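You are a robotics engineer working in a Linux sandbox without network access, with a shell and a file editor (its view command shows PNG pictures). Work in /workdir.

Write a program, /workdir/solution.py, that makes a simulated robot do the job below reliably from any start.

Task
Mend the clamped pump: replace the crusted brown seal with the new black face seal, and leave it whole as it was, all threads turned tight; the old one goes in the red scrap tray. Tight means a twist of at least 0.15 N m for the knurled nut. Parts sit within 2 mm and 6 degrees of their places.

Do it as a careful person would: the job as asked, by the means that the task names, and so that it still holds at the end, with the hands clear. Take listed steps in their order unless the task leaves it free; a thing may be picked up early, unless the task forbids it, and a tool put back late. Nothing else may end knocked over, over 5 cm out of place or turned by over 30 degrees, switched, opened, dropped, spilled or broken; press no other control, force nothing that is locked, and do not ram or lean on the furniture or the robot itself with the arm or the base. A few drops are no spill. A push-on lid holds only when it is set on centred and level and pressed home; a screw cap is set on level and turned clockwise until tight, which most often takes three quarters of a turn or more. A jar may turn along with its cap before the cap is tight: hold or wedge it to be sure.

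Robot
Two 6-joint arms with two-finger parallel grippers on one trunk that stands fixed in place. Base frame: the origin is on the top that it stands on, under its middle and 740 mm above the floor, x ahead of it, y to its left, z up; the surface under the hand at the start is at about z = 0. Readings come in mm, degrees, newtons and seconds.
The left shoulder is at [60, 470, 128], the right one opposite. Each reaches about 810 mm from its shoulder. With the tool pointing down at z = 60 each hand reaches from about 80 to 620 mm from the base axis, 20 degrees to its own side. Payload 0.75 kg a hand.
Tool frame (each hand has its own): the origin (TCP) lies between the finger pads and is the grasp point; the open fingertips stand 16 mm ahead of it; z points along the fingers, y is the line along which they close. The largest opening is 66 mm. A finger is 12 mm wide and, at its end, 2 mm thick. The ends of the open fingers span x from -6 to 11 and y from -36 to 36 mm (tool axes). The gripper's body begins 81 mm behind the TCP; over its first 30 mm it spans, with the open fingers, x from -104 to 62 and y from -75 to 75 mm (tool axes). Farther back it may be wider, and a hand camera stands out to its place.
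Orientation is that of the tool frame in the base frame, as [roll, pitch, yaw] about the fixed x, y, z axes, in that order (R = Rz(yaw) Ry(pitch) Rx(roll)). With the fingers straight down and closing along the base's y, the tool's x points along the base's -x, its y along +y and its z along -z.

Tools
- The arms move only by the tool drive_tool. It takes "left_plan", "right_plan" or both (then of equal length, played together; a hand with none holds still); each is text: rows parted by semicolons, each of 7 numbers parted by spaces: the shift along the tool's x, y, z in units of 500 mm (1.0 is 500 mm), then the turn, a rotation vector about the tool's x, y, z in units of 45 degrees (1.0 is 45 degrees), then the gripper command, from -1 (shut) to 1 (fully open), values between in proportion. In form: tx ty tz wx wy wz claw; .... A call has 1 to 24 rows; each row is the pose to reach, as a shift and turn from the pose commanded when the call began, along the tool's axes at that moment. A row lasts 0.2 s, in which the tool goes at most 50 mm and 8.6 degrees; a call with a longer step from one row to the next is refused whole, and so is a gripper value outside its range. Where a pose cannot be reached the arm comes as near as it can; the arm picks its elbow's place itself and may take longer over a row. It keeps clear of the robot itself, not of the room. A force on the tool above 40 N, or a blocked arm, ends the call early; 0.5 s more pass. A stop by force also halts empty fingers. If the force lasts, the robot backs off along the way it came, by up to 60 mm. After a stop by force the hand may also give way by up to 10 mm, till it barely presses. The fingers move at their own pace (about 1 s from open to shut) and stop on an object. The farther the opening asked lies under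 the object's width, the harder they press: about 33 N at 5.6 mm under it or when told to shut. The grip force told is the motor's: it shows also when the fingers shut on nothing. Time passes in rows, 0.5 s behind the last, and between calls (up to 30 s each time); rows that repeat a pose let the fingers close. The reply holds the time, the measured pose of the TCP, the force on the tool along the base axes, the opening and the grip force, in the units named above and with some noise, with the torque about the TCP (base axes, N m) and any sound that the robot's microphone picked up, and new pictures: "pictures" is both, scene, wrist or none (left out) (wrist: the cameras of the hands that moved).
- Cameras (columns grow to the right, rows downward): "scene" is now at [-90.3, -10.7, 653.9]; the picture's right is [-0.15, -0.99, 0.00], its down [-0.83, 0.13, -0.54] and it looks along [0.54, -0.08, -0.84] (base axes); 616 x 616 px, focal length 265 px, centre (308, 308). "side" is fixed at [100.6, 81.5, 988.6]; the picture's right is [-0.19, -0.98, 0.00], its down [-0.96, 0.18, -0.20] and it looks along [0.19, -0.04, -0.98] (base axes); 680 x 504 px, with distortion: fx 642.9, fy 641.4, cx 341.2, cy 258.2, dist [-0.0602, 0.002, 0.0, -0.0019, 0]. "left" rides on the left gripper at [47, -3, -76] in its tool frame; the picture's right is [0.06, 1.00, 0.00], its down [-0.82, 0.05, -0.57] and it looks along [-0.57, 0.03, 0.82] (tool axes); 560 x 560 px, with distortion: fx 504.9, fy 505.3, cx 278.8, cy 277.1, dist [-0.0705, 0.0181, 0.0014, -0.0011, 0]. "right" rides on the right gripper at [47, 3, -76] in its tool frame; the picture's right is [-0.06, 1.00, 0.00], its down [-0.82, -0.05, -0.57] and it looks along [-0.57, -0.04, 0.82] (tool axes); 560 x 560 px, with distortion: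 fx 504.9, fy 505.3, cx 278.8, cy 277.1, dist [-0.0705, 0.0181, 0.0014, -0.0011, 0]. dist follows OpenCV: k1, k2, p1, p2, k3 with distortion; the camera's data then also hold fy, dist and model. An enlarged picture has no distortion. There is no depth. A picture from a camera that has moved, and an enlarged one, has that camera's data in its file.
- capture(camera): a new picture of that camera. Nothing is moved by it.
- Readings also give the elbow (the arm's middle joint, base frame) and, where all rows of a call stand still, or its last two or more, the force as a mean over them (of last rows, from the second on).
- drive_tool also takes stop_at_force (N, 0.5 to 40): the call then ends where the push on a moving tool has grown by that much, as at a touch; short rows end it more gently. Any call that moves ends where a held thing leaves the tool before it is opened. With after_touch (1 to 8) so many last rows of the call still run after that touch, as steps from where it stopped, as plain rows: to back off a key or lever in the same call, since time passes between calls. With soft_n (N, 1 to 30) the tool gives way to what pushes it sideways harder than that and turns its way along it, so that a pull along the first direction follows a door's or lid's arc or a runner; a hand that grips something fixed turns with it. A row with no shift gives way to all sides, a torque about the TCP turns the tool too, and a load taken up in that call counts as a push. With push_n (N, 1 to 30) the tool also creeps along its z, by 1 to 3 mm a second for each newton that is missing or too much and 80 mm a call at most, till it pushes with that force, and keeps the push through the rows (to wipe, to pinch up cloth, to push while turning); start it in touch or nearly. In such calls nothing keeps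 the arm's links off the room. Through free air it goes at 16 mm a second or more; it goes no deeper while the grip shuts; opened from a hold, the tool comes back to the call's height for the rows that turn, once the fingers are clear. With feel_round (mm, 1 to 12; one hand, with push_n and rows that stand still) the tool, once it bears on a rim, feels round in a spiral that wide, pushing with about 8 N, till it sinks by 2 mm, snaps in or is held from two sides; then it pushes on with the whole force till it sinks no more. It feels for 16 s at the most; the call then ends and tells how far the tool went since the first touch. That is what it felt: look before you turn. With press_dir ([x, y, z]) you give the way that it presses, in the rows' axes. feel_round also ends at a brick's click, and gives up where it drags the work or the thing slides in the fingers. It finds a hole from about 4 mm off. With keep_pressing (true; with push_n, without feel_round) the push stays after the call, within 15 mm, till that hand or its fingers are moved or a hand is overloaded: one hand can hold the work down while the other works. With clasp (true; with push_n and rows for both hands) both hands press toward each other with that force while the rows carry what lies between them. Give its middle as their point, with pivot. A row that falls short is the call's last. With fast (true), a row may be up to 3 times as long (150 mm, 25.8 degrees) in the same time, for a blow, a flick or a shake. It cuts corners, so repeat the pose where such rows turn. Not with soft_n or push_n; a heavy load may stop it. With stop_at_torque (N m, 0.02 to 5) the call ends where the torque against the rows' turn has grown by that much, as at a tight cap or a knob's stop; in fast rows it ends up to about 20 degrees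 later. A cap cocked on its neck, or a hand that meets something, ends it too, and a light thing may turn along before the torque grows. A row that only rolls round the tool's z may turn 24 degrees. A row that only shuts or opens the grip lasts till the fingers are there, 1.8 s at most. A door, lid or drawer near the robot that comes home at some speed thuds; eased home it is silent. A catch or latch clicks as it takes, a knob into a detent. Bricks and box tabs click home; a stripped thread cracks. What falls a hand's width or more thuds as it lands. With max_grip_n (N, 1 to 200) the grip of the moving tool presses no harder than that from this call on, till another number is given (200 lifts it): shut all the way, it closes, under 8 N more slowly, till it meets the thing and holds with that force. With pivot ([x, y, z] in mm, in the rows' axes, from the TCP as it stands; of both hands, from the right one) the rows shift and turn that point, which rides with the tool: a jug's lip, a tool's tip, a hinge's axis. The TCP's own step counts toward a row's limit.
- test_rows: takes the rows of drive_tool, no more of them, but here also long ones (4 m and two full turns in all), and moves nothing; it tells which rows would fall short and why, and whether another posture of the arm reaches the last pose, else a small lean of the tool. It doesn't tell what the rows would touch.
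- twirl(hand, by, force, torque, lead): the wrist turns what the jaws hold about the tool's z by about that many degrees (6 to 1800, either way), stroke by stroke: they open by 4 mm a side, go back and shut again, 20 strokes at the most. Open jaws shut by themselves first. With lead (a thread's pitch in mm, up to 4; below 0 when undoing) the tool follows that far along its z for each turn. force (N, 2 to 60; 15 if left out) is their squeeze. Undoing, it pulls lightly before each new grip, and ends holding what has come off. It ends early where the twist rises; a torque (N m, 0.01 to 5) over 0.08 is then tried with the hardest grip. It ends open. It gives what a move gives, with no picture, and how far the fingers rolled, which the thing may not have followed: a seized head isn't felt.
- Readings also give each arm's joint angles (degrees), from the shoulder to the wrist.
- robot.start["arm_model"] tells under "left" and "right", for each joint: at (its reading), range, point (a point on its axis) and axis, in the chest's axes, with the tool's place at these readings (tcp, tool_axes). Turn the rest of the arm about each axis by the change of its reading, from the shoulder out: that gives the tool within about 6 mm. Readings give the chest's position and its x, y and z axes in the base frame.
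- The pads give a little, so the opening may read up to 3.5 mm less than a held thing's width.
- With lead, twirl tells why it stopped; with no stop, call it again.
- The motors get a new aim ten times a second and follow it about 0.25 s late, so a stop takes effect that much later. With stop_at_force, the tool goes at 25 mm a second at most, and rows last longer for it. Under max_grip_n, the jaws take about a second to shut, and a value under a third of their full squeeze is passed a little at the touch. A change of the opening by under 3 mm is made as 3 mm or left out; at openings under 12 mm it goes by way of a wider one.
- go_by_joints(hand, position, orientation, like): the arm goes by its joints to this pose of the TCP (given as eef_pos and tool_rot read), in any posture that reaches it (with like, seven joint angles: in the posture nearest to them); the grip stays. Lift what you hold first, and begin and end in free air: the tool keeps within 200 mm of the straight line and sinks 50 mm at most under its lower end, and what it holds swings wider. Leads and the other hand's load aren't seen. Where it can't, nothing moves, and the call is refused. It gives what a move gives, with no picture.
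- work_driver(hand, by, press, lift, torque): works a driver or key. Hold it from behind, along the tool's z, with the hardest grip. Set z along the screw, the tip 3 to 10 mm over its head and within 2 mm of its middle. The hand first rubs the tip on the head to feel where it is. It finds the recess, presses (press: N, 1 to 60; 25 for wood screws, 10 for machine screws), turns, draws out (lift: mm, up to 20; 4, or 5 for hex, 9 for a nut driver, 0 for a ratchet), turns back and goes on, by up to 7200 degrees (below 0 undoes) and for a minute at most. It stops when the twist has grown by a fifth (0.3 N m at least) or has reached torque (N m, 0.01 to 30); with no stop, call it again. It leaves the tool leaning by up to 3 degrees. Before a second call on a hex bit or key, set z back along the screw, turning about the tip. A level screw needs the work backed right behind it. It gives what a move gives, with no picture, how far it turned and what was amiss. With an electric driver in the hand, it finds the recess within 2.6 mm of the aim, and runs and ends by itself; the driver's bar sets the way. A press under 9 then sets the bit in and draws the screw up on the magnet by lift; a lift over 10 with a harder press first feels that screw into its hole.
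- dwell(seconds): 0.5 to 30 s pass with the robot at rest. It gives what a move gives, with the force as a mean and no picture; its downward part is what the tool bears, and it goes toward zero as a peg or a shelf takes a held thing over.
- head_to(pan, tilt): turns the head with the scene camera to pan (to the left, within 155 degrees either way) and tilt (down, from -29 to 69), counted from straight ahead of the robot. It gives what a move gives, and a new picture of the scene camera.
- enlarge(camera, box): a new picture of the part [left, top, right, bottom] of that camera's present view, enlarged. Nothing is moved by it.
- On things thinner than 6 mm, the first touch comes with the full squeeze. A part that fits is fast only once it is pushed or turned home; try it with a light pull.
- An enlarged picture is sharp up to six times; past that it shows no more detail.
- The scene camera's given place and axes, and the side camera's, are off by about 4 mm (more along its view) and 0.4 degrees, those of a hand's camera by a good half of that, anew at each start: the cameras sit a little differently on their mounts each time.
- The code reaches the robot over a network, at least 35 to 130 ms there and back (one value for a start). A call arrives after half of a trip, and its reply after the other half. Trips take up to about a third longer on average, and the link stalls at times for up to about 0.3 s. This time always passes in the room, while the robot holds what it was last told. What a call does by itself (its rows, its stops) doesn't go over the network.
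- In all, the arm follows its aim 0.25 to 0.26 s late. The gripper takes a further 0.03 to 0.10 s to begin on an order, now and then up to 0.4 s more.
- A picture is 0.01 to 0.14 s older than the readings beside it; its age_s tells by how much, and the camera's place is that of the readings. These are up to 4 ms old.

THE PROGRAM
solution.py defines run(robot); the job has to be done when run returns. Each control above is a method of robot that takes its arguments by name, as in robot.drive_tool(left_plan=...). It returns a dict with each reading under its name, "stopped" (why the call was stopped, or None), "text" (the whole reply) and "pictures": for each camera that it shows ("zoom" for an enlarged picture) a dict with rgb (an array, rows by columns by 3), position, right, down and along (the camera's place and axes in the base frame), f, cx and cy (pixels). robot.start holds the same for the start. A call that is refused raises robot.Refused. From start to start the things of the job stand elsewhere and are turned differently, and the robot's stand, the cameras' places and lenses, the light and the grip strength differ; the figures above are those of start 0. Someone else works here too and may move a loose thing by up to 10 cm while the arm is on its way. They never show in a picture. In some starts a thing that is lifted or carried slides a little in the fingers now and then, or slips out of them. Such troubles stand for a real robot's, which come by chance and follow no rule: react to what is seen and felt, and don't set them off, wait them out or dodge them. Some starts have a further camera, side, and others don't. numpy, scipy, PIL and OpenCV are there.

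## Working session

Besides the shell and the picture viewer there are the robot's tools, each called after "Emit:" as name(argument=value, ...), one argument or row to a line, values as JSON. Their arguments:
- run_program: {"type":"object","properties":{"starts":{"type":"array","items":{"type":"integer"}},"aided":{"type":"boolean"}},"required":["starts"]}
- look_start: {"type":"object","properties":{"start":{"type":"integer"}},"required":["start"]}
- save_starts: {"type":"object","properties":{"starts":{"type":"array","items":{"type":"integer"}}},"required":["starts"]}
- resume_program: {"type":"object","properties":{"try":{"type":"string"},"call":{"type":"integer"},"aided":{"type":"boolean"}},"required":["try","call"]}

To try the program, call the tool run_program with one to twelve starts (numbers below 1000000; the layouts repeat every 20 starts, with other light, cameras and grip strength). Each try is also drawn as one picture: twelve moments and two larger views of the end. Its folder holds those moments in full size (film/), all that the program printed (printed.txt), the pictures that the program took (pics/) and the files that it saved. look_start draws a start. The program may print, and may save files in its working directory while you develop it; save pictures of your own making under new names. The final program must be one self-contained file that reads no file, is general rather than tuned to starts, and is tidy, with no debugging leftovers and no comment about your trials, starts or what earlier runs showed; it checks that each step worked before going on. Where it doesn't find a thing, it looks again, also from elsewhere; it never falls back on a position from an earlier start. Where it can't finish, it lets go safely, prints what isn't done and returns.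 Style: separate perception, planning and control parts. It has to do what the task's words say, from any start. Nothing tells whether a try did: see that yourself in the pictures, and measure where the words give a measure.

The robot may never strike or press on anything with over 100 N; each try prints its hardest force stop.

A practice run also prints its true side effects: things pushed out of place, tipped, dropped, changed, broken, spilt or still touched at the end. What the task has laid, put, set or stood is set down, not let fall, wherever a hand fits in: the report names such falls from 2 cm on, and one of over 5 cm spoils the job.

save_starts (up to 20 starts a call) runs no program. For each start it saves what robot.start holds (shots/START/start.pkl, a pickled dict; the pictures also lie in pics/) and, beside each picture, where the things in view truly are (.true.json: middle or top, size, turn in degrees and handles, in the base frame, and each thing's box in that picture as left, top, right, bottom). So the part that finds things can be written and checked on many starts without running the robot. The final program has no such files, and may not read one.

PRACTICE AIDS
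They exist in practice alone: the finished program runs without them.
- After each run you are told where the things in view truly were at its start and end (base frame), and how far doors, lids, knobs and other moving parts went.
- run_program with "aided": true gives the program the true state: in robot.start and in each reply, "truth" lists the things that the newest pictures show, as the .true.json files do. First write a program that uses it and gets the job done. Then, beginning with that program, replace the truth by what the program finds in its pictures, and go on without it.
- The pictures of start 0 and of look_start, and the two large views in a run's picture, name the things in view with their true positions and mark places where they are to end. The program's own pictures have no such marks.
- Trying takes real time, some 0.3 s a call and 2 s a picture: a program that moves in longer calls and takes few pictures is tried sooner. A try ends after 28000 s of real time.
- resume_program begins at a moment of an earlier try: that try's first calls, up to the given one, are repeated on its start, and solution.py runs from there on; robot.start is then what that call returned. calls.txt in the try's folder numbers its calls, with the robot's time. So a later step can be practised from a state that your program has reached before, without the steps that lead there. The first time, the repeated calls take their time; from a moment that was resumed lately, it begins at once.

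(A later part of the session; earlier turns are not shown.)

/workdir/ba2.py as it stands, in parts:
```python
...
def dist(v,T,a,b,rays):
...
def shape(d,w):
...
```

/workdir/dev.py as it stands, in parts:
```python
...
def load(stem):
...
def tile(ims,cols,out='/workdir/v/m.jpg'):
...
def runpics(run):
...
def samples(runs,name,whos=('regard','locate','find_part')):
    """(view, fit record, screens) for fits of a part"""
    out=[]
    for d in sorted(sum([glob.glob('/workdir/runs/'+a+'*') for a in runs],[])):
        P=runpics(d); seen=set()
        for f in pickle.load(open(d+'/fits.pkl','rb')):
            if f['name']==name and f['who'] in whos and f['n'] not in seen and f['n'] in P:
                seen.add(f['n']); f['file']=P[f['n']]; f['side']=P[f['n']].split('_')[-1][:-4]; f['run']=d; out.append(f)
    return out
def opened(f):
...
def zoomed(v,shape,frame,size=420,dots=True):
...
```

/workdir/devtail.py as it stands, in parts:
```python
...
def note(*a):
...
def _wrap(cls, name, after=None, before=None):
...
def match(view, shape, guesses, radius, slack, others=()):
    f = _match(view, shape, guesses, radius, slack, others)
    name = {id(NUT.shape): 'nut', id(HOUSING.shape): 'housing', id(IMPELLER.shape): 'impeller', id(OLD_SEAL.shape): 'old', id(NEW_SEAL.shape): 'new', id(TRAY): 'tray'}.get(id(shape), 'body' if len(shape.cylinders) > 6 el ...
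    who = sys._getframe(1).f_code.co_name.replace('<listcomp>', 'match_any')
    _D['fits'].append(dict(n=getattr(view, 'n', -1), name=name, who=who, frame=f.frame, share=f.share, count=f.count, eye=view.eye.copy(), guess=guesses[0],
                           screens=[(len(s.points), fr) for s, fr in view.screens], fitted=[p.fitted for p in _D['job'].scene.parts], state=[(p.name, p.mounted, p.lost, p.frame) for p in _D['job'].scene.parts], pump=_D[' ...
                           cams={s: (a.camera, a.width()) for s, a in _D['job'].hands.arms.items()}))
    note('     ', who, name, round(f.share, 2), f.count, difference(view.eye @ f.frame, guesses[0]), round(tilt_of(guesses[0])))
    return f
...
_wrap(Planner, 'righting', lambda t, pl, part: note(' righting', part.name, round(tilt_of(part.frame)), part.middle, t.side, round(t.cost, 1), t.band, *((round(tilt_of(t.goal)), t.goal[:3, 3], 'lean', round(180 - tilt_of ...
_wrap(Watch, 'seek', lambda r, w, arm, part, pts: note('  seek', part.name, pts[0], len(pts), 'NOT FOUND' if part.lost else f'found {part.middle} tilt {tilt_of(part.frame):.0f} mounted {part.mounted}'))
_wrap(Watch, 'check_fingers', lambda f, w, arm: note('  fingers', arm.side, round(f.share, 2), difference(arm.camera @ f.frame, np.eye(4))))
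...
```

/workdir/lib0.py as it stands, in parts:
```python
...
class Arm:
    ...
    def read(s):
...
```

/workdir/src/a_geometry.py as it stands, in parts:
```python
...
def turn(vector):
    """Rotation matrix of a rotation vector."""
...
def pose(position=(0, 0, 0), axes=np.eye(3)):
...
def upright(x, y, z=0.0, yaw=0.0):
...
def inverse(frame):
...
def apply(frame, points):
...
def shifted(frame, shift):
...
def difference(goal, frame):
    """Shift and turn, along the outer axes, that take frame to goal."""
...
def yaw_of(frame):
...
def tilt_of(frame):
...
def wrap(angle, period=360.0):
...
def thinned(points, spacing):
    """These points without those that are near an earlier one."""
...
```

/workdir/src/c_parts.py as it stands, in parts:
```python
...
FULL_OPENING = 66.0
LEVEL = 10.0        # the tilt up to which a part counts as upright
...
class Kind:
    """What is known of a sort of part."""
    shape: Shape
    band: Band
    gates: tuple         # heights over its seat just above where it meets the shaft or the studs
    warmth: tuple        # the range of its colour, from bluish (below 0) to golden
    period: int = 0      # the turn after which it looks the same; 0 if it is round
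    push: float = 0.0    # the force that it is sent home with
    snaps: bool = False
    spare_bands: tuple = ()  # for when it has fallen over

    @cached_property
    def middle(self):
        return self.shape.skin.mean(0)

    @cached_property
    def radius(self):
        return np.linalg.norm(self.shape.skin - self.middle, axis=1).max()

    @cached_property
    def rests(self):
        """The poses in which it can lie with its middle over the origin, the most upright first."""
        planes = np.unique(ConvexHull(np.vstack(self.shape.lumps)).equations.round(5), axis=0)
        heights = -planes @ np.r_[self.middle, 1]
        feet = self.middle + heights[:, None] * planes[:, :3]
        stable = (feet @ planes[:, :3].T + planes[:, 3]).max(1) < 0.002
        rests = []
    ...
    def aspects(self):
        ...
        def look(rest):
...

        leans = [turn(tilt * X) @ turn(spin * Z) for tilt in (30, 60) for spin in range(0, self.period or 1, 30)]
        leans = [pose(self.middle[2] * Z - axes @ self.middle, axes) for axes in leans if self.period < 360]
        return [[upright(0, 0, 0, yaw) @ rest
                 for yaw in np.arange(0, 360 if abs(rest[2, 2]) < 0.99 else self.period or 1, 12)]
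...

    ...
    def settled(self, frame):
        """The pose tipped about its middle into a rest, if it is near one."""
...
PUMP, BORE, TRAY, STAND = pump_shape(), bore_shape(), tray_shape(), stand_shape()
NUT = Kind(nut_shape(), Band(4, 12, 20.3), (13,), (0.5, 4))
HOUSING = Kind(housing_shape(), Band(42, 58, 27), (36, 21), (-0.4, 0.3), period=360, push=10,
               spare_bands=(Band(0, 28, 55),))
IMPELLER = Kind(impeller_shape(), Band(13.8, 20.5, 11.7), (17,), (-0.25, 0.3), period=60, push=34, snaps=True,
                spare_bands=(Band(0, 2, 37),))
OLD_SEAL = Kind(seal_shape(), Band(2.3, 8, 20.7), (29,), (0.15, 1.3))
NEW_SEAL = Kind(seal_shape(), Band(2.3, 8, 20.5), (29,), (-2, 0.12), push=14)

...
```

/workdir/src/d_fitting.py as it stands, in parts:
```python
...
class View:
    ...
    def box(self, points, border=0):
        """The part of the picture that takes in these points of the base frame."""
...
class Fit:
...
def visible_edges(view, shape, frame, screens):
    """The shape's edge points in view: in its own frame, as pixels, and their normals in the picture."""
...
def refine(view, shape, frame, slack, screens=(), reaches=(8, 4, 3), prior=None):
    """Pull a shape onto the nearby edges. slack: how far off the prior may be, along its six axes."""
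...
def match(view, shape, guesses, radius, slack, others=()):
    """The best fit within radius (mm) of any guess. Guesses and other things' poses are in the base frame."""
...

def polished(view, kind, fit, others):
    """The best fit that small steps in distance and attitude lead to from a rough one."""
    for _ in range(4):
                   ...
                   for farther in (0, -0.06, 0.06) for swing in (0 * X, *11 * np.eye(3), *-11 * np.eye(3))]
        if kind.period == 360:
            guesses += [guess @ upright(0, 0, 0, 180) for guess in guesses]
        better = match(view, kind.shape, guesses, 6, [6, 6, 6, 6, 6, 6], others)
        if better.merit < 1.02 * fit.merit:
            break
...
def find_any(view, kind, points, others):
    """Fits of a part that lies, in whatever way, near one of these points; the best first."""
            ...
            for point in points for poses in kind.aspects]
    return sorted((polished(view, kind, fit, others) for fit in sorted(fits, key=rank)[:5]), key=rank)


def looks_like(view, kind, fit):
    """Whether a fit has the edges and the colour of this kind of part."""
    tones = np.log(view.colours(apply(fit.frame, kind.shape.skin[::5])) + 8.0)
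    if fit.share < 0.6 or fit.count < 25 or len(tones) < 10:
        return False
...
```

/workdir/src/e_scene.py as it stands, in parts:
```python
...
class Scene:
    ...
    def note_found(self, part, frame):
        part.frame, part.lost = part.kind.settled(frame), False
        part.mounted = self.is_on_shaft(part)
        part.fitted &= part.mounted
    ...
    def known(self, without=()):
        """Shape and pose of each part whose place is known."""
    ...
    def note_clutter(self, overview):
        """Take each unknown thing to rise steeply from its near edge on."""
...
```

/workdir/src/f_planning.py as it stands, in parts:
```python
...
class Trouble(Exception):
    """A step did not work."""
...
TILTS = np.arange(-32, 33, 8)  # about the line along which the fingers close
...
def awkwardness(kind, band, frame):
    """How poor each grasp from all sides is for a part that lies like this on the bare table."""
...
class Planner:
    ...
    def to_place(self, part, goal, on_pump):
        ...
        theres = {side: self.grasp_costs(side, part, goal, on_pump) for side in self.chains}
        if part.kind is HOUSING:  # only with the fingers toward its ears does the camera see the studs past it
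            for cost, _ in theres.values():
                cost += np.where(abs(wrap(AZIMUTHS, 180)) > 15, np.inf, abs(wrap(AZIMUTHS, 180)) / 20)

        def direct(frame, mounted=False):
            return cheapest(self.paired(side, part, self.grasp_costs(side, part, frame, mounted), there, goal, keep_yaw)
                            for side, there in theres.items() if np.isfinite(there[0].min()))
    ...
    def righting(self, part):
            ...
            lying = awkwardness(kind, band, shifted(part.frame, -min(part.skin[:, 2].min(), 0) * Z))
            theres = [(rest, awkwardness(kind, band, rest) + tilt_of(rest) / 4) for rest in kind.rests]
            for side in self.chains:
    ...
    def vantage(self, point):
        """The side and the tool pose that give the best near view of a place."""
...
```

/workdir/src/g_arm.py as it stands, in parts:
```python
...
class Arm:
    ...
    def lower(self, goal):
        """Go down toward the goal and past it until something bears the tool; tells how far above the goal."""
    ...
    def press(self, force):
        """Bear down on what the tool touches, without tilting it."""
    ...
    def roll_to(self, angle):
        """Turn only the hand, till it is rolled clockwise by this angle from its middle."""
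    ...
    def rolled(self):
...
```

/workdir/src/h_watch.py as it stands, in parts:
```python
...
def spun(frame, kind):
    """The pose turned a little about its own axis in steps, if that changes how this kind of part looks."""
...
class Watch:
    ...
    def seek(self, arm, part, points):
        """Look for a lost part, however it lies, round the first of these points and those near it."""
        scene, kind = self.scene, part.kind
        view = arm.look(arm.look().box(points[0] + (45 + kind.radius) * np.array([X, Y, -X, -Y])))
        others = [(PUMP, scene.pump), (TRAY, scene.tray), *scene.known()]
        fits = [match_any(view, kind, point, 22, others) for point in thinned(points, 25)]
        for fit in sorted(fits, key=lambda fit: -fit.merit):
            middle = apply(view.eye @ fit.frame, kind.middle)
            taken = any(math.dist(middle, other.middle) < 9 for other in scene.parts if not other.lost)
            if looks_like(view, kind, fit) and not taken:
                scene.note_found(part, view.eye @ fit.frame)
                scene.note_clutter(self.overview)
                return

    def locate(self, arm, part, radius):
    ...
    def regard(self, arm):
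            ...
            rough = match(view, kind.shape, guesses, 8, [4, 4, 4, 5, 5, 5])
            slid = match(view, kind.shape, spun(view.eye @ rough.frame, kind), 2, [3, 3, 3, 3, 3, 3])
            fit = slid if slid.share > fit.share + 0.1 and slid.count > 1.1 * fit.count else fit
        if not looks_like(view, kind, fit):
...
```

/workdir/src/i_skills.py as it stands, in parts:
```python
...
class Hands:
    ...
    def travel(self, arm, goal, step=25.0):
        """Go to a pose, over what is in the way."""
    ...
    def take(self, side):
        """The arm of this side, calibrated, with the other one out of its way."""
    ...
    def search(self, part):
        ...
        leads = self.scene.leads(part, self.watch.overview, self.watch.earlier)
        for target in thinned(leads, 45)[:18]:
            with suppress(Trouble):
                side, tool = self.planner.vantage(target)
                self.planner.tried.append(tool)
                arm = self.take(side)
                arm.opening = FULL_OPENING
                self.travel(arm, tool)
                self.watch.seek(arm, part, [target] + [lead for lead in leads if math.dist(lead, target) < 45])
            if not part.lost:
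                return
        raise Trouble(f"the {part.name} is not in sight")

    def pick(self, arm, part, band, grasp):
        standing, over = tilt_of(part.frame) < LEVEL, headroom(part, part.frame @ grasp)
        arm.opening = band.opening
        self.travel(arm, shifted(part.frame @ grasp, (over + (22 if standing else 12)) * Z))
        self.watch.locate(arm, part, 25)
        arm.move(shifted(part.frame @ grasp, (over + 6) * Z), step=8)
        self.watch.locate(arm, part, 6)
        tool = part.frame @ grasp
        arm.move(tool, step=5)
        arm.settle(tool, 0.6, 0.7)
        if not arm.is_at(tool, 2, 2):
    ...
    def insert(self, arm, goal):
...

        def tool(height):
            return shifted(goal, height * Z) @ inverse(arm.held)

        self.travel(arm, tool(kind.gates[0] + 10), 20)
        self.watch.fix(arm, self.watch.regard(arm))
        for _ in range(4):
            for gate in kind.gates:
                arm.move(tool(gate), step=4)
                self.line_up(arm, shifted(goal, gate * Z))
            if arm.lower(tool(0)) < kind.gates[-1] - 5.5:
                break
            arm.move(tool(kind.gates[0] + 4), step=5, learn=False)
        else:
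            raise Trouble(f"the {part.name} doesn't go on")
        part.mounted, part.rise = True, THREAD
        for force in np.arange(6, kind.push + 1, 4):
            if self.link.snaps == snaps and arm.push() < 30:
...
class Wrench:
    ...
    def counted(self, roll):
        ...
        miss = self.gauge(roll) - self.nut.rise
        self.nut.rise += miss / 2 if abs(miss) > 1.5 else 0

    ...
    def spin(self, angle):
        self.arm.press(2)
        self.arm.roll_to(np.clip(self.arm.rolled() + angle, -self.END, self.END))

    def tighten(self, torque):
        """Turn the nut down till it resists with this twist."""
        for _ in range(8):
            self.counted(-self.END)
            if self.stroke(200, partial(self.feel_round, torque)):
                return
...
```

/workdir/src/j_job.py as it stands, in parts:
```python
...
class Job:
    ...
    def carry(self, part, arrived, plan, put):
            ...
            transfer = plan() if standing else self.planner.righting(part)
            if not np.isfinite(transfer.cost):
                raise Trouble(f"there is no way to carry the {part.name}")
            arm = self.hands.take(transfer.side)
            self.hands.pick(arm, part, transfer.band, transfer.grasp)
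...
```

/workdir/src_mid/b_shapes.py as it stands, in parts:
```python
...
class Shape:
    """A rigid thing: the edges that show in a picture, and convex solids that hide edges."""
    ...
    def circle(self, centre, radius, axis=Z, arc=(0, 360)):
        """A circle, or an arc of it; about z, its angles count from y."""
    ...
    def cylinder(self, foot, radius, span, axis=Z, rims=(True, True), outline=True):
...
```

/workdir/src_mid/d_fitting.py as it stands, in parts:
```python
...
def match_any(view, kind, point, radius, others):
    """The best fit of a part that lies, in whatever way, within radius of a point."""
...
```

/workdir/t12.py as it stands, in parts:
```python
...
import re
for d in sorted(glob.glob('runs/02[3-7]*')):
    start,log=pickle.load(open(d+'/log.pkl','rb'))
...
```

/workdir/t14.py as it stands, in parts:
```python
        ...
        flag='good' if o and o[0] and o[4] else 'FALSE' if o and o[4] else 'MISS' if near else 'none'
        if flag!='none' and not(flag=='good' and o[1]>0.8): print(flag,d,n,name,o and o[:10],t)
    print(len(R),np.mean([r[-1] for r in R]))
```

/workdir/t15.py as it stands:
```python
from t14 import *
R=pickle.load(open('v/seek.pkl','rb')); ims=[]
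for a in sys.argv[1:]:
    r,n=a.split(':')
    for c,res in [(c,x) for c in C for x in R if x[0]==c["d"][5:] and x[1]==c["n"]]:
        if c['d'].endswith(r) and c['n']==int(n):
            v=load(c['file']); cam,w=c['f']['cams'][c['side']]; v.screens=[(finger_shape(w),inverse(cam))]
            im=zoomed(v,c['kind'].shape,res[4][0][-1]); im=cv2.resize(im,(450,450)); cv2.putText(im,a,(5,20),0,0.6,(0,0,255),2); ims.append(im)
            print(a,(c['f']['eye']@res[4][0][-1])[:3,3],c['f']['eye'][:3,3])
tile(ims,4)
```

View /workdir/v/m.jpg

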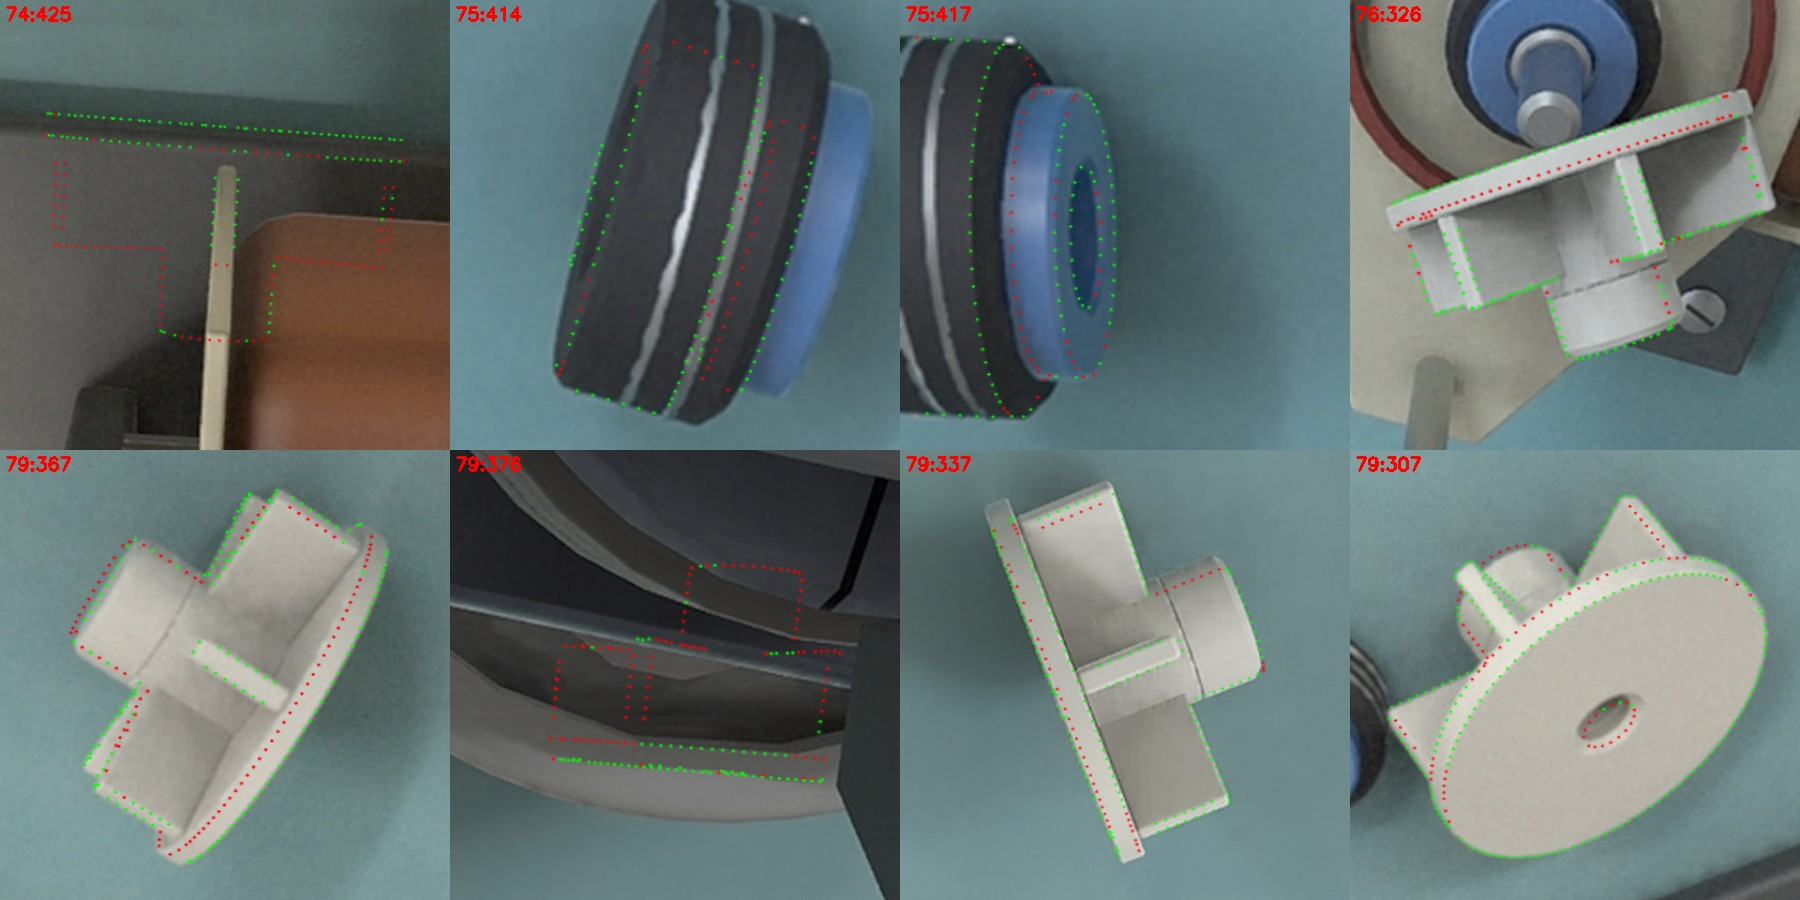

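```bash
cd /workdir && awk '$1>=300 && $1<=420 && $3!="match_any"' runs/027_start79/notes.txt | cut -c1-190 | head -60; cat t11.py | head -40
```

```text
300 673   grip 0.0 25.8 16
300 673 TROUBLE injected
302 679   at left [260. 380. 291.] [-0.9 -0.1  0.6]
305 685   at left [ 68. 110.  95.] [ 0.6  0.8 -1.3]
307 685   seek impeller [103.29  89.84   0.  ] 8 found [101.01  90.76  15.68] tilt 141 mounted False
308 697   at left [260. 380. 291.] [ 0.8  0.3 -1. ]
310 697  righting impeller 141 [101.01  90.76  15.68] right 27.0 Band(low=0, high=2, width=37) 103 [125.09 -41.38  18.93] lean 21 17
312 709   at right [102.  91.  59.] [0.3 1.2 1.1]
313 709       locate impeller 0.63 153 [ 1.2  -2.71 -3.54  2.78  2.56  3.93] 141
315 710       locate impeller 0.62 162 [-1.32 -0.34  0.78  1.55 -2.6  -3.93] 141
319 717   grip 36.0 33.0 64
321 723   at right [129. -42.  47.] [-1.9 -1.3  0.2]
328 734   lower -2.3 [ 0.52  2.   -2.26  0.32  0.09  0.31] [-0.8, -4.6, 2.6]
332 744   at right [ 260. -380.  291.] [ 3.2 -2.1  2.6]
335 749   at right [103. -74.  95.] [ 2.2  0.6 -1.1]
337 749   seek impeller [123.63 -38.43   0.  ] 4 found [124.17 -35.25  17.69] tilt 103 mounted False
337 749  righting impeller 103 [124.17 -35.25  17.69] left 26.2 Band(low=0, high=2, width=37) 103 [ 74.91 121.38  18.93] lean 2 2
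338 759   at right [ 260. -380.  291.] [-2.6  0.6  0.6]
340 765   at left [131. -37.  66.] [-3.5  0.8 -1.4]
341 765       locate impeller 0.68 156 [ -3.62   0.07   5.47 -17.01   3.09  -3.56] 103
343 768       locate impeller 0.61 143 [ -0.36   1.61   4.28 -22.55   4.31  -6.48] 105
350 786    TEXT drive_tool stopped in row 6 (left hand): the force on the tool passed its limit at 43 N (the readings are from after the stop); the commanded pose is now the measured one
351 787 TROUBLE the left arm stopped: stopped in row 6 (left hand): the force on the tool passed its limit at 43 N (the readings are from after the stop); the commanded pose is now the measu
352 793   at left [260. 380. 291.] [ 1.4  1.  -1.6]
356 793  righting impeller 106 [120.24 -33.64  27.15] right 27.9 Band(low=0, high=2, width=37) 93 [201.38 -85.24  19.06] lean 4 19
358 805   at right [122. -35.  75.] [-3.9 -0.6  2.9]
359 805       locate impeller 0.53 140 [  5.33  -2.94  -8.61 -10.09   5.38  -1.82] 106
359 805 TROUBLE the impeller is not where it was
361 813   at right [ 260. -380.  291.] [-1.6 -0.5 -1.2]
365 820   at left [110.   6.  95.] [-1.4  0.1  0.2]
367 820   seek impeller [120.24 -33.64   0.  ] 4 NOT FOUND
369 828   at left [ 62. 286. 100.] [-0.1  1.5 -0.4]
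371 828   seek impeller [ 88.09 279.19   0.  ] 2 NOT FOUND
373 836   at left [260. 380. 291.] [1.  0.6 1.1]
374 841   at right [ 56. -26. 104.] [-0.9 -2.5 -0.4]
376 841   seek impeller [ 54. -26.   0.] 8 found [ 11.87 -40.52  18.83] tilt 93 mounted False
377 853   at right [ 260. -380.  291.] [-1.3  2.5  1.5]
379 853  righting impeller 93 [ 11.87 -40.52  18.83]  inf None
379 853 TROUBLE there is no way to carry the impeller
383 853  righting impeller 93 [ 11.87 -40.52  18.83]  inf None
383 853 TROUBLE there is no way to carry the impeller
387 853  righting impeller 93 [ 11.87 -40.52  18.83]  inf None
387 853 TROUBLE there is no way to carry the impeller
387 853 TROUBLE it didn't work in several tries
from rp import *
for d in sorted(glob.glob('runs/02[23]*')):
    S=[f for f in samples([d[5:]],'old',('regard',))]
    if not S: continue
    f=S[-1]; sc,pl,ov=rebuild(d[5:],f['n']); v=opened(f); v.screens.append((OLD_SEAL.shape,f['frame']))
    out=[]
    for sh in ((0,0),(0,30),(30,0),(0,-60),(-60,0)):
        o=[]
        for margin in (-12, 12):
            ring = Shape()
            ring.box((-55 - margin, 55 + margin), (-45 - margin, 45 + margin), (0, 28), rims=(False, True))
            c = v.colours(apply(inverse(v.eye) @ shifted(sc.tray,(*sh,0)), ring.points))
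            o.append(f'{(red(c[None]) == (margin < 0)).mean():.2f}' if len(c)>10 else ' -- ')
        out.append('/'.join(o))
    print(d[9:],*out)
```

```bash
cd /workdir && cat > t18.py <<'E'
from dev import *
from j_job import *
def leaning(kind,tilt,spin):
    f=pose(axes=turn(tilt*X)@turn(spin*Z)); f=shifted(f,-apply(f,kind.middle)*(1,1,0))
    return shifted(f,-apply(f,kind.shape.skin)[:,2].min()*Z)
for name,kind in (('imp',IMPELLER),('seal',NEW_SEAL),('nut',NUT),('housing',HOUSING)):
    seen=set(); froms=[r for r in kind.rests if not(round(tilt_of(r)) in seen or seen.add(round(tilt_of(r))))]
    print(name,[round(tilt_of(r)) for r in froms],len(kind.rests))
    for band in (kind.band,*kind.spare_bands):
        goals=kind.rests+[leaning(kind,t,s) for t in (20,40) for s in range(0,360,30)]
        A=[awkwardness(kind,band,g) for g in goals]
        for fr in froms:
            a=awkwardness(kind,band,fr); out={}
            for g,b in zip(goals,A):
                c=(a+b).min(); t=round(tilt_of(g))
                if np.isfinite(c): out[t]=min(out.get(t,99),round(c,1))
            print('  ',band.width,round(tilt_of(fr)),'->',{k:float(v) for k,v in sorted(out.items()) if k<round(tilt_of(fr))})
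E
time python3 t18.py
```

```text
imp [0, 93, 103, 141, 146, 180] 26
   11.7 0 -> {}
   11.7 93 -> {40: 3.6}
   11.7 103 -> {}
   11.7 141 -> {}
   11.7 146 -> {}
   11.7 180 -> {}
   37 0 -> {}
   37 93 -> {20: 3.2, 40: 1.5}
   37 103 -> {20: 4.0, 40: 2.2, 93: 7.4}
   37 141 -> {93: 6.6, 103: 0.8}
   37 146 -> {93: 1.6, 103: 5.7, 141: 2.7}
   37 180 -> {93: 4.2, 103: 3.3, 141: 0.8, 146: 0.7}
seal [0, 90, 122, 180] 38
   20.5 0 -> {}
   20.5 90 -> {0: 6.6, 20: 2.7, 40: 1.4}
   20.5 122 -> {40: 3.7, 90: 0.6}
   20.5 180 -> {90: 6.6, 122: 1.9}
nut [0, 90, 180] 26
   20.3 0 -> {}
   20.3 90 -> {0: 4.6, 20: 2.7, 40: 1.4}
   20.3 180 -> {90: 6.7}
housing [0, 55, 57, 90, 121, 134, 141, 146, 180] 20
   27 0 -> {}
   27 55 -> {0: 1.7, 20: 0.7, 40: 0.1}
   27 57 -> {0: 1.9, 20: 0.9, 40: 0.3, 55: 7.1}
   27 90 -> {0: 4.5, 20: 2.7, 40: 1.4}
   27 121 -> {}
   27 134 -> {}
   27 141 -> {}
   27 146 -> {}
   27 180 -> {}
   55 0 -> {}
   55 55 -> {}
   55 57 -> {}
   55 90 -> {40: 3.4}
   55 121 -> {40: 5.6, 90: 0.5}
   55 134 -> {90: 1.9, 121: 6.9}
   55 141 -> {40: 7.7, 90: 1.5, 121: 5.3, 134: 7.4}
   55 146 -> {134: 5.2}
   55 180 -> {90: 4.5, 121: 2.0, 134: 1.5, 141: 0.8, 146: 1.0}
real	0m30.963s
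user	0m24.719s
sys	0m6.062s
```

```bash
cd /workdir && python3 - <<'E'
def sub(p,a,b):
    p='/workdir/src/'+p; s=open(p).read(); assert s.count(a)==1,(p,a,s.count(a)); open(p,'w').write(s.replace(a,b))
sub('c_parts.py','''    @cached_property
    def aspects(self):''','''    @cached_property
    def leans(self):
        """Poses in which it is tipped on its rim."""
        tipped = [pose(axes=turn(tilt * X) @ turn(spin * Z)) for tilt in (30, 60) for spin in range(0, 360, 30)]
        return [shifted(frame, -np.r_[apply(frame, self.middle)[:2], apply(frame, self.shape.skin)[:, 2].min()])
                for frame in tipped]

    @cached_property
    def aspects(self):''')
sub('c_parts.py','''        leans = [turn(tilt * X) @ turn(spin * Z) for tilt in (30, 60) for spin in range(0, self.period or 1, 30)]
        leans = [pose(self.middle[2] * Z - axes @ self.middle, axes) for axes in leans if self.period < 360]
''','''        leans = self.leans if self.period < 360 else []
''')
sub('f_planning.py','''            theres = [(rest, awkwardness(kind, band, rest) + tilt_of(rest) / 4) for rest in kind.rests]''',
'''            theres = [(rest, awkwardness(kind, band, rest) + tilt_of(rest) / 4) for rest in kind.rests + kind.leans]''')
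sub('f_planning.py','''        if part.kind is HOUSING:  # only with the fingers toward its ears does the camera see the studs past it
            for cost, _ in theres.values():
                cost +=''','''        for cost, _ in theres.values():
            if on_pump:  # a camera that looks from too low down can't tell when a bore is over the shaft
                cost += 1.5 * np.maximum(abs(TILTS[:, None]) - 16, 0)
            if part.kind is HOUSING:  # only with the fingers toward its ears does the camera see the studs past it
                cost +=''')
sub('e_scene.py','''        part.frame, part.lost = part.kind.settled(frame), False
''','''        if part.kind.period:  # of the turns that look alike, the nearest to the last one known
            twist = yaw_of(inverse(frame) @ part.frame)
            frame = frame @ upright(0, 0, 0, twist - wrap(twist, part.kind.period))
        part.frame, part.lost = part.kind.settled(frame), False
''')
sub('h_watch.py','''        """Look for a lost part, however it lies, round the first of these points and those near it."""
        scene, kind = self.scene, part.kind
        view = arm.look(arm.look().box(points[0] + (45 + kind.radius) * np.array([X, Y, -X, -Y])))
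        others = [(PUMP, scene.pump), (TRAY, scene.tray), *scene.known()]
        fits = [match_any(view, kind, point, 22, others) for point in thinned(points, 25)]
        for fit in sorted(fits, key=lambda fit: -fit.merit):
            middle = apply(view.eye @ fit.frame, kind.middle)
            taken = any(math.dist(middle, other.middle) < 9 for other in scene.parts if not other.lost)
            if looks_like(view, kind, fit) and not taken:
                scene.note_found(part, view.eye @ fit.frame)
                scene.note_clutter(self.overview)
                return
''','''        """Look for a lost part, however it lies, round these points; gives its pose and whether that is sure."""
        scene, kind = self.scene, part.kind
        view = arm.look(arm.look().box(points[0] + (45 + kind.radius) * np.array([X, Y, -X, -Y])))
        others = [(PUMP, scene.pump), (TRAY, scene.tray), (STAND, np.eye(4)), *scene.known()]
        for fit in find_any(view, kind, thinned(points, 25), others):
            frame = view.eye @ fit.frame
            middle = apply(frame, kind.middle)
            taken = any(math.dist(middle, other.middle) < 9 for other in scene.parts if not other.lost)
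            sunk = apply(frame, kind.shape.skin)[:, 2].min() < -15
            hidden = fit.count < 0.35 * len(visible_edges(view, kind.shape, fit.frame, ())[0])
            if looks_like(view, kind, fit) and not (taken or sunk or hidden):
                return frame, fit.share > (0.6 if tilt_of(frame) < LEVEL else 0.78)
        raise Trouble(f"the {part.name} is not near {points[0].round()}")
''')
sub('i_skills.py','''        for target in thinned(leads, 45)[:18]:
            with suppress(Trouble):
                side, tool = self.planner.vantage(target)
                self.planner.tried.append(tool)
                arm = self.take(side)
                arm.opening = FULL_OPENING
                self.travel(arm, tool)
                self.watch.seek(arm, part, [target] + [lead for lead in leads if math.dist(lead, target) < 45])
            if not part.lost:
                return
        raise Trouble(f"the {part.name} is not in sight")
''','''        for target in thinned(leads, 45)[:18]:
            with suppress(Trouble):
                frame, sure = self.look_for(part, [target] + [lead for lead in leads if math.dist(lead, target) < 45])
                if not sure:
                    middle = apply(frame, part.kind.middle)
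                    frame = self.look_for(part, [middle - part.kind.middle[2] * Z])[0]
                    sure = math.dist(middle, apply(frame, part.kind.middle)) < 20
                if sure:
                    self.scene.note_found(part, frame)
                    self.scene.note_clutter(self.watch.overview)
                    return
        raise Trouble(f"the {part.name} is not in sight")

    def look_for(self, part, points):
        """Seek a part round these points, from a side that hasn't been tried yet."""
        side, tool = self.planner.vantage(points[0])
        self.planner.tried.append(tool)
        arm = self.take(side)
        arm.opening = FULL_OPENING
        self.travel(arm, tool)
        return self.watch.seek(arm, part, points)
''')
sub('i_skills.py','''        def tool(height):
            return shifted(goal, height * Z) @ inverse(arm.held)

''','''        def tool(height):
            return shifted(goal, height * Z) @ inverse(arm.held)

        def is_on():
            return arm.pose()[2, 3] - tool(0)[2, 3] < kind.on_under

''')
sub('i_skills.py','''            if arm.lower(tool(0)) < kind.gates[-1] - 5.5:
                break
''','''            arm.lower(tool(0))
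            for _ in range(2):
                if kind.snaps and not is_on():  # its bore is tight from the mouth on
                    arm.press(6)
            if is_on():
                break
''')
sub('c_parts.py','''    warmth: tuple        #''','''    on_under: float      # the height over its seat under which it is surely on them
    warmth: tuple        #''')
sub('c_parts.py','(13,), (0.5','(13,), 7.5, (0.5')
sub('c_parts.py','(36, 21), (','(36, 21), 15, (')
sub('c_parts.py','(17,), (','(17,), 8, (')
sub('c_parts.py','(29,), (0.15','(29,), 20, (0.15')
sub('c_parts.py','(29,), (-2','(29,), 20, (-2')
sub('i_skills.py','abs(miss) > 1.5 else 0','abs(miss) > 2.5 else 0')
sub('i_skills.py','''        self.arm.press(2)
        self.arm.roll_to(np.clip(self.arm.rolled() + angle, -self.END, self.END))
''','''        self.arm.press(2)
        try:
            self.arm.roll_to(np.clip(self.arm.rolled() + angle, -self.END, self.END))
        except Trouble:
            if angle > 0 and self.nut.rise < 2.5:  # it threw the fingers off, so it has come down on its ear
                self.nut.rise = -0.2
            raise
''')
sub('j_job.py','''            if not np.isfinite(transfer.cost):
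''','''            if not np.isfinite(transfer.cost):
                part.lost = True
''')
s=open('/workdir/devtail.py').read()
s=s.replace('''_wrap(Watch, 'seek', lambda r, w, arm, part, pts: note('  seek', part.name, pts[0], len(pts), 'NOT FOUND' if part.lost else f'found {part.middle} tilt {tilt_of(part.frame):.0f} mounted {part.mounted}'))''',
'''_wrap(Watch, 'seek', lambda r, w, arm, part, pts: note('  seek', part.name, pts[0], len(pts), f'found {apply(r[0], part.kind.middle)} tilt {tilt_of(r[0]):.0f} sure {r[1]}'))''')
s=s.replace("""    note('     ', who, name""","""    if who not in ('match_any', 'find_any', 'polished') or f.share > 0.6: note('     ', who, name""").replace("co_name.replace('<listcomp>', 'match_any')","co_name.replace('<listcomp>', 'match_any').replace('find_any', 'match_any')")
open('/workdir/devtail.py','w').write(s)
E
awk '$1>=195 && $1<=222 && $3!="match_any"' runs/027_start76/notes.txt | cut -c1-150 | head -30
```

```text
196 347       regard housing 0.87 288 [-0.33  0.1   0.14 -0.05 -0.04 -0.07] 0
196 347   held housing [ 1.95  0.02 57.66] tilt 0.1 w 26.8
198 354   at left [121. 158.  80.] [-1.4  1.3 -0.5]
199 354       regard housing 0.38 128 [-0.76 -0.12 -1.52 -0.53 -0.32  5.07] 0
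199 354       regard housing 0.5 174 [ 2.23 -1.26 -9.05 -0.21 -1.77  3.52] 0
199 354       regard housing 0.59 197 [ 0.87 -2.35  1.48 -3.6  -1.43 -0.06] 2
199 354 TROUBLE the housing doesn't show well in the hand
200 359   at left [260. 380. 291.] [ 0.3 -0.5 -0.1]
204 365   at left [122. 155.  76.] [ 0.6 -0.2  0.2]
210 376   lower 6.8 [-0.01 -4.41  6.81 -1.79 -0.19 -0.08] [-1.9, 2.3, 8.8]
215 387   at left [260. 380. 291.] [0.1 0.  0.8]
219 396   at left [ 68. 149.  80.] [-0.3  0.   0.8]
221 396   seek housing [132.97 148.82   0.  ] 10 found [120.2  155.1   28.29] tilt 0 mounted False
221 396 STEP take_off ['impeller']
```

```bash
cd /workdir && cat > t19.py <<'E'
from dev import *
from j_job import *
K={'nut':NUT,'housing':HOUSING,'impeller':IMPELLER,'old':OLD_SEAL,'new':NEW_SEAL}
ims=[]
for d in sorted(glob.glob('runs/02[3-7]*')):
    F=pickle.load(open(d+'/fits.pkl','rb')); P=runpics(d)
    for n in sorted({f['n'] for f in F if f['who']=='regard'}):
        fs=[f for f in F if f['n']==n and f['who']=='regard']
        if max(f['share'] for f in fs)<0.66 and n in P:
            f=fs[-1]; f['file']=P[n]; f['side']=P[n].split('_')[-1][:-4]; v=opened(f); k=K[f['name']]
            g=polished(v,k,refine(v,k.shape,f['frame'],[3]*6,v.screens),())
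            print(d[5:],n,f['name'],[round(x['share'],2) for x in fs],'->',round(g.share,2),g.count,looks_like(v,k,g),difference(v.eye@g.frame,fs[0]['guess']), f['cams'][f['side']][1])
            im=cv2.resize(zoomed(v,k.shape,g.frame),(330,330)); cv2.putText(im,f'{d[5:]} {n}',(5,20),0,0.6,(0,0,255),2); ims.append(im)
tile(ims[:15],5)
E
python3 t19.py | sed 's/np.float64//g'
```

```text
023_start53 264 old [(0.62), (0.61), (0.6)] -> 0.68 104 True [  0.11   0.24  -0.78   0.07  -1.49 -10.58] 20.0
023_start55 256 old [(0.66), (0.65), (0.65)] -> 0.69 104 True [-0.11 -0.21  0.22  0.39  0.31 10.88] 19.9
023_start57 246 old [(0.63), (0.62), (0.62)] -> 0.66 101 True [ 0.06 -0.34  0.39  0.01 -0.51 -0.09] 20.0
024_start59 292 old [(0.64), (0.64), (0.64)] -> 0.65 100 True [  0.37   0.15   0.09  -1.17  -0.82 -11.17] 19.9
025_start59 253 old [(0.6), (0.64), (0.64)] -> 0.68 105 True [-0.11 -1.02  1.11 -1.1   0.08 10.75] 19.9
026_start71 275 old [(0.66), (0.66), (0.65)] -> 0.66 103 True [ 0.42  0.29 -0.48  0.11 -0.94  0.14] 20.2
027_start71 270 old [(0.61), (0.63), (0.63)] -> 0.65 102 True [  0.69   0.25  -0.19  -0.34  -1.78 -10.84] 20.2
027_start74 315 old [(0.62), (0.65), (0.64)] -> 0.68 103 True [ 0.21  0.27 -0.27 -0.17 -1.2  10.99] 20.0
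027_start76 199 housing [(0.38), (0.5), (0.59)] -> 0.87 243 True [ 3.39 -4.56 -6.96 -5.33 -3.62  2.85] 27.0
```

View /workdir/v/m.jpg

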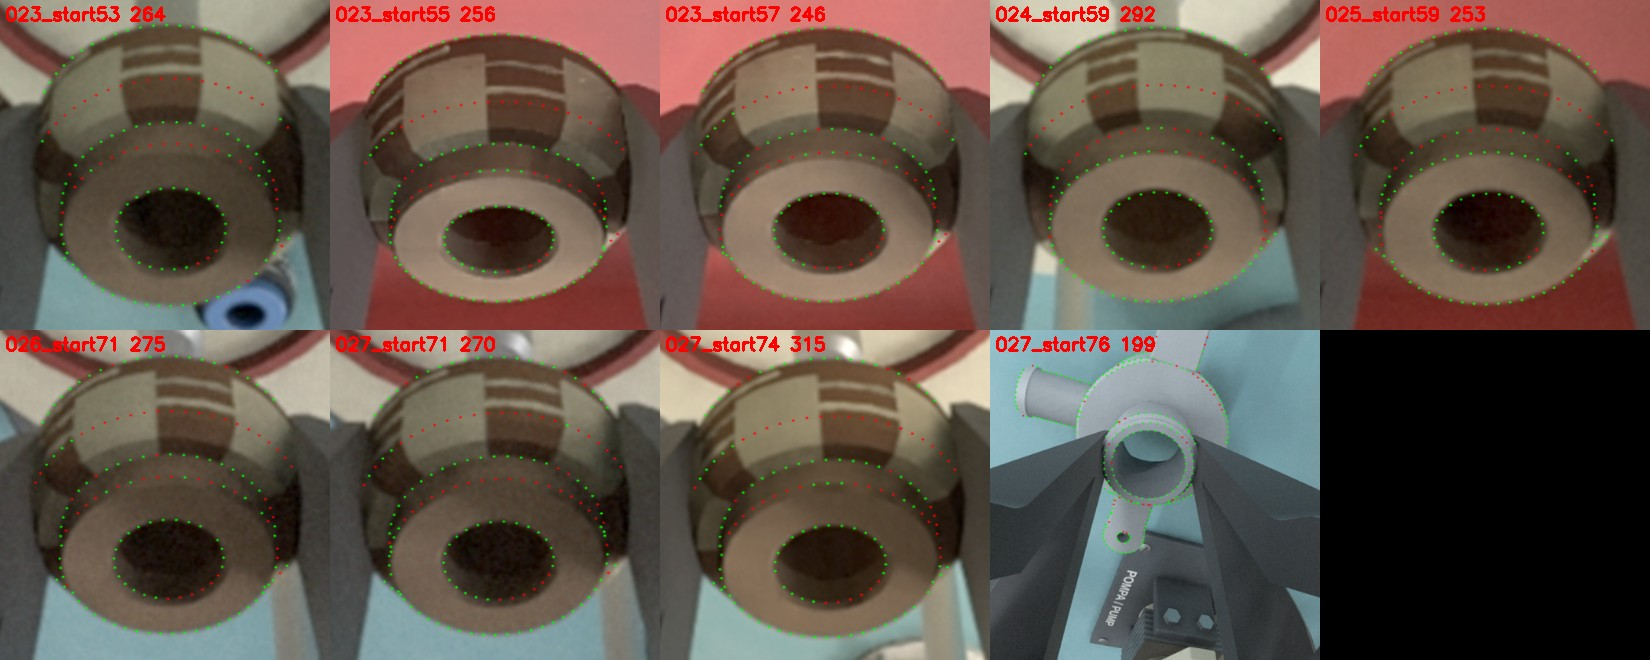

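```bash
cd /workdir && cat > t20.py <<'E'
from dev import *
from j_job import *
def alt(r,z):
    shape = Shape(1.0)
    shape.cylinder((0, 0, 0), 10, (0, 1.0), rims=(False, False), outline=False)
    shape.cylinder((0, 0, 0), 10.9, (1.0, 2.0), rims=(True, False), outline=False)
    shape.cylinder((0, 0, 0), r or 11.06, (2.0, z), rims=(False, r>0))
    shape.cylinder((0, 0, 0), 8.42, (9.7, 12.2))
    for z in (0, 12.2): shape.circle((0, 0, z), 4.24)
    return shape
for who in ('regard','locate'):
    S=[(f,opened(f)) for f in samples(['025','026','027'],'old',(who,)) if f['share']>0.55][::2]
    for r,z in ((11.06,8),(0,8),(11.06,8.6),(11.06,9.2),(11.3,8.6),(10.6,9.2)):
        o=[]
        for f,v in S:
            sc=v.screens+([(PUMP,inverse(v.eye)@f['pump'])] if who=='locate' else [])
            g=refine(v,alt(r,z),f['frame'],[2,2,2,1,1,4],sc); d=difference(g.frame,f['frame']); o.append((g.share,np.linalg.norm(d[:3])))
        o=np.array(o); print(who,r,z,len(o),np.percentile(o[:,0],[0,10,50]),np.percentile(o[:,1],[50,100]))
E
python3 t20.py
```

```text
regard 11.06 8 25 [0.62 0.65 0.72] [0.08 0.15]
regard 0 8 25 [0.69 0.71 0.75] [0.14 0.38]
regard 11.06 8.6 25 [0.61 0.64 0.72] [0.29 0.84]
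regard 11.06 9.2 25 [0.56 0.6  0.63] [0.27 1.79]
regard 11.3 8.6 25 [0.61 0.66 0.7 ] [0.29 1.75]
regard 10.6 9.2 25 [0.51 0.6  0.64] [0.27 2.68]
locate 11.06 8 39 [0.65 0.69 0.74] [0.08 0.35]
locate 0 8 39 [0.57 0.7  0.79] [0.25 0.88]
locate 11.06 8.6 39 [0.64 0.68 0.73] [0.54 0.88]
locate 11.06 9.2 39 [0.57 0.65 0.69] [1.06 1.73]
locate 11.3 8.6 39 [0.55 0.64 0.7 ] [1.58 2.07]
locate 10.6 9.2 39 [0.48 0.58 0.65] [0.27 2.85]
```

```bash
cd /workdir && cat > sub.py <<'E'
def sub(p,a,b):
    p='/workdir/src/'+p; s=open(p).read(); assert s.count(a)==1,(p,a,s.count(a)); open(p,'w').write(s.replace(a,b))
E
python3 - <<'E'
from sub import sub
sub('d_fitting.py','''        if kind.period == 360:
            guesses += [guess @ upright(0, 0, 0, 180) for guess in guesses]
''','')
sub('d_fitting.py','''def polished(view, kind, fit, others):''','''def polished(view, kind, fit, others=()):''')
sub('d_fitting.py','''    return sorted((polished(view, kind, fit, others) for fit in sorted(fits, key=rank)[:5]), key=rank)
''','''    fits = sorted((polished(view, kind, fit, others) for fit in sorted(fits, key=rank)[:5]), key=rank)
    if kind.period == 360:  # only its spout tells the housing's front from its back
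        fits.append(polished(view, kind, Fit(fits[0].frame @ upright(0, 0, 0, 180)), others))
    return sorted(fits, key=rank)
''')
sub('d_fitting.py','if better.merit < 1.02 * fit.merit','if better.merit <= 1.02 * fit.merit')
sub('d_fitting.py','fit.share < 0.6 or','fit.share < kind.least_share or')
sub('c_parts.py','''    spare_bands: tuple = ()  # for when it has fallen over
''','''    spare_bands: tuple = ()   # for when it has fallen over
    least_share: float = 0.6  # of its edges that have to show
''')
sub('c_parts.py','(0.15, 1.3))','(0.15, 1.3), least_share=0.53)')
sub('h_watch.py','''            slid = match(view, kind.shape, spun(view.eye @ rough.frame, kind), 2, [3, 3, 3, 3, 3, 3])
''','''            slid = polished(view, kind, match(view, kind.shape, spun(view.eye @ rough.frame, kind), 2, [3] * 6))
''')
E
mv devextra.py inject.py; ./build.sh dev; sed -i 's/print(flag,d,n,name,o and o\[:10\],t)/print(flag,d,n,name,o and o[:10],t)/; s/if flag!=.none. and not(flag==.good. and o\[1\]>0.8)/if flag!="none"/' t14.py; python3 t14.py 463 432 504 487| sed 's/np.True_/T/g; s/np.False_/F/g; s/np.float64//g'
```

```text
2137 solution.py
good 026_start71 432 impeller (True, (0.9), 293, 0.89, T, 0, 0, 5, 12, -78.0) 16.9
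good 027_start71 504 housing (True, (0.8), 275, 0.73, T, 0, 0, 3, -120, 150.0) 26.4
good 027_start77 463 nut (True, (0.95), 122, 0.95, T, 0, 0, 1, 0, -140.0) 3.0
good 027_start80 487 housing (True, (0.67), 231, 0.65, T, 0, 0, 23, -61, -60.0) 27.3
good 027_start81 432 housing (True, (0.85), 287, 0.86, T, 58, 58, 7, -32, -154.0) 12.0
good 027_start81 463 housing (True, (0.9), 400, 0.9, T, 0, 0, 3, -16, -106.0) 29.3
6 19.15
```

```bash
cd /workdir && python3 t15.py 80:487 71:504 && awk '$1>=484 && $1<=520 && $3!="match_any"' runs/027_start80/notes.txt | cut -c1-150 | head -20; python3 - <<'E'
import pickle
s,l=pickle.load(open('/workdir/runs/027_start80/log.pkl','rb'))
for n in (459,462,487,494,496): print([t for t in l[n-1][2].get('truth') or [] if 'housing' in t['name']])
E
```

```text
80:487 [112.77 264.08  -0.4 ] [ 70.9  251.26 188.  ]
71:504 [  77.06 -122.84    1.92] [ -40.13 -193.86  130.47]
485 1099   at left [ 74. 247.  99.] [-1.5 -0.9  0.5]
487 1099   seek housing [103.26 254.86   0.  ] 6 found [108.6  261.58  28.29] tilt 0 mounted False
489 1129   at left [260. 380. 291.] [0.3 0.6 0.6]
491 1129  plan housing left 5.1 final from [112.61 264.07   0.  ] to [339.51   5.07  74.  ] az 18 -15 tilt -16
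493 1137   at left [112. 264. 100.] [-1.2  0.9 -0.6]
494 1137       locate housing 0.78 201 [-0.49 -0.02 -0.02  0.26  0.07 42.6 ] 0
496 1141       locate housing 0.88 246 [ -0.34   0.09   0.21  -0.05   0.18 -44.91] 0
500 1148   grip 26.0 33.4 -115
502 1150       regard housing 0.88 270 [ 0.5  -0.05 -0.21  0.19  0.06 -0.11] 0
502 1150   held housing [14.88  0.22 56.97] tilt 0.4 w 26.0
504 1158   at left [338.   5. 179.] [-0.4  1.   6.8]
505 1158       regard housing 0.93 287 [-0.11  0.01 -0.03  0.01  0.02  0.1 ] 1
505 1158   held housing [14.99  0.2  56.97] tilt 0.7 w 26.0
505 1158       fix open 0.82 99 [ 0.3   0.01 -0.72  0.04 -0.01  0.03] 0
507 1161       regard housing 0.93 284 [ 0.01  0.01 -0.01  0.   -0.    0.05] 0
507 1161   held housing [14.99  0.2  56.98] tilt 0.2 w 26.0
507 1161       fix open 0.87 130 [-0.05 -0.12  0.4   0.01 -0.01  0.02] 0
512 1167       regard housing 0.93 285 [-0.01 -0.01 -0.01 -0.01  0.02  0.06] 0
512 1167   held housing [15.    0.19 56.99] tilt 0.2 w 26.0
512 1167       fix open 0.88 126 [ 0.05  0.02 -0.23  0.02 -0.03  0.  ] 0
[{'name': 'pump housing', 'centre': [96.0, 251.0, 31.0], 'size': [110.0, 82.0, 62.0], 'yaw': -60.0, 'tilt': 0, 'foot_top_z': [0.0, 62.0]}]
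[{'name': 'pump housing', 'centre': [96.0, 251.0, 31.0], 'size': [110.0, 82.0, 62.0], 'yaw': -60.0, 'tilt': 0, 'foot_top_z': [0.0, 62.0]}]
[{'name': 'pump housing', 'centre': [96.0, 251.0, 31.0], 'size': [110.0, 82.0, 62.0], 'yaw': -60.0, 'tilt': 0, 'foot_top_z': [0.0, 62.0]}]
[{'name': 'pump housing', 'centre': [96.0, 251.0, 31.0], 'size': [110.0, 82.0, 62.0], 'yaw': -60.0, 'tilt': 0, 'foot_top_z': [0.0, 62.0]}]
[{'name': 'pump housing', 'centre': [96.0, 251.0, 31.0], 'size': [110.0, 82.0, 62.0], 'yaw': -60.0, 'tilt': 0, 'foot_top_z': [0.0, 62.0]}]
```

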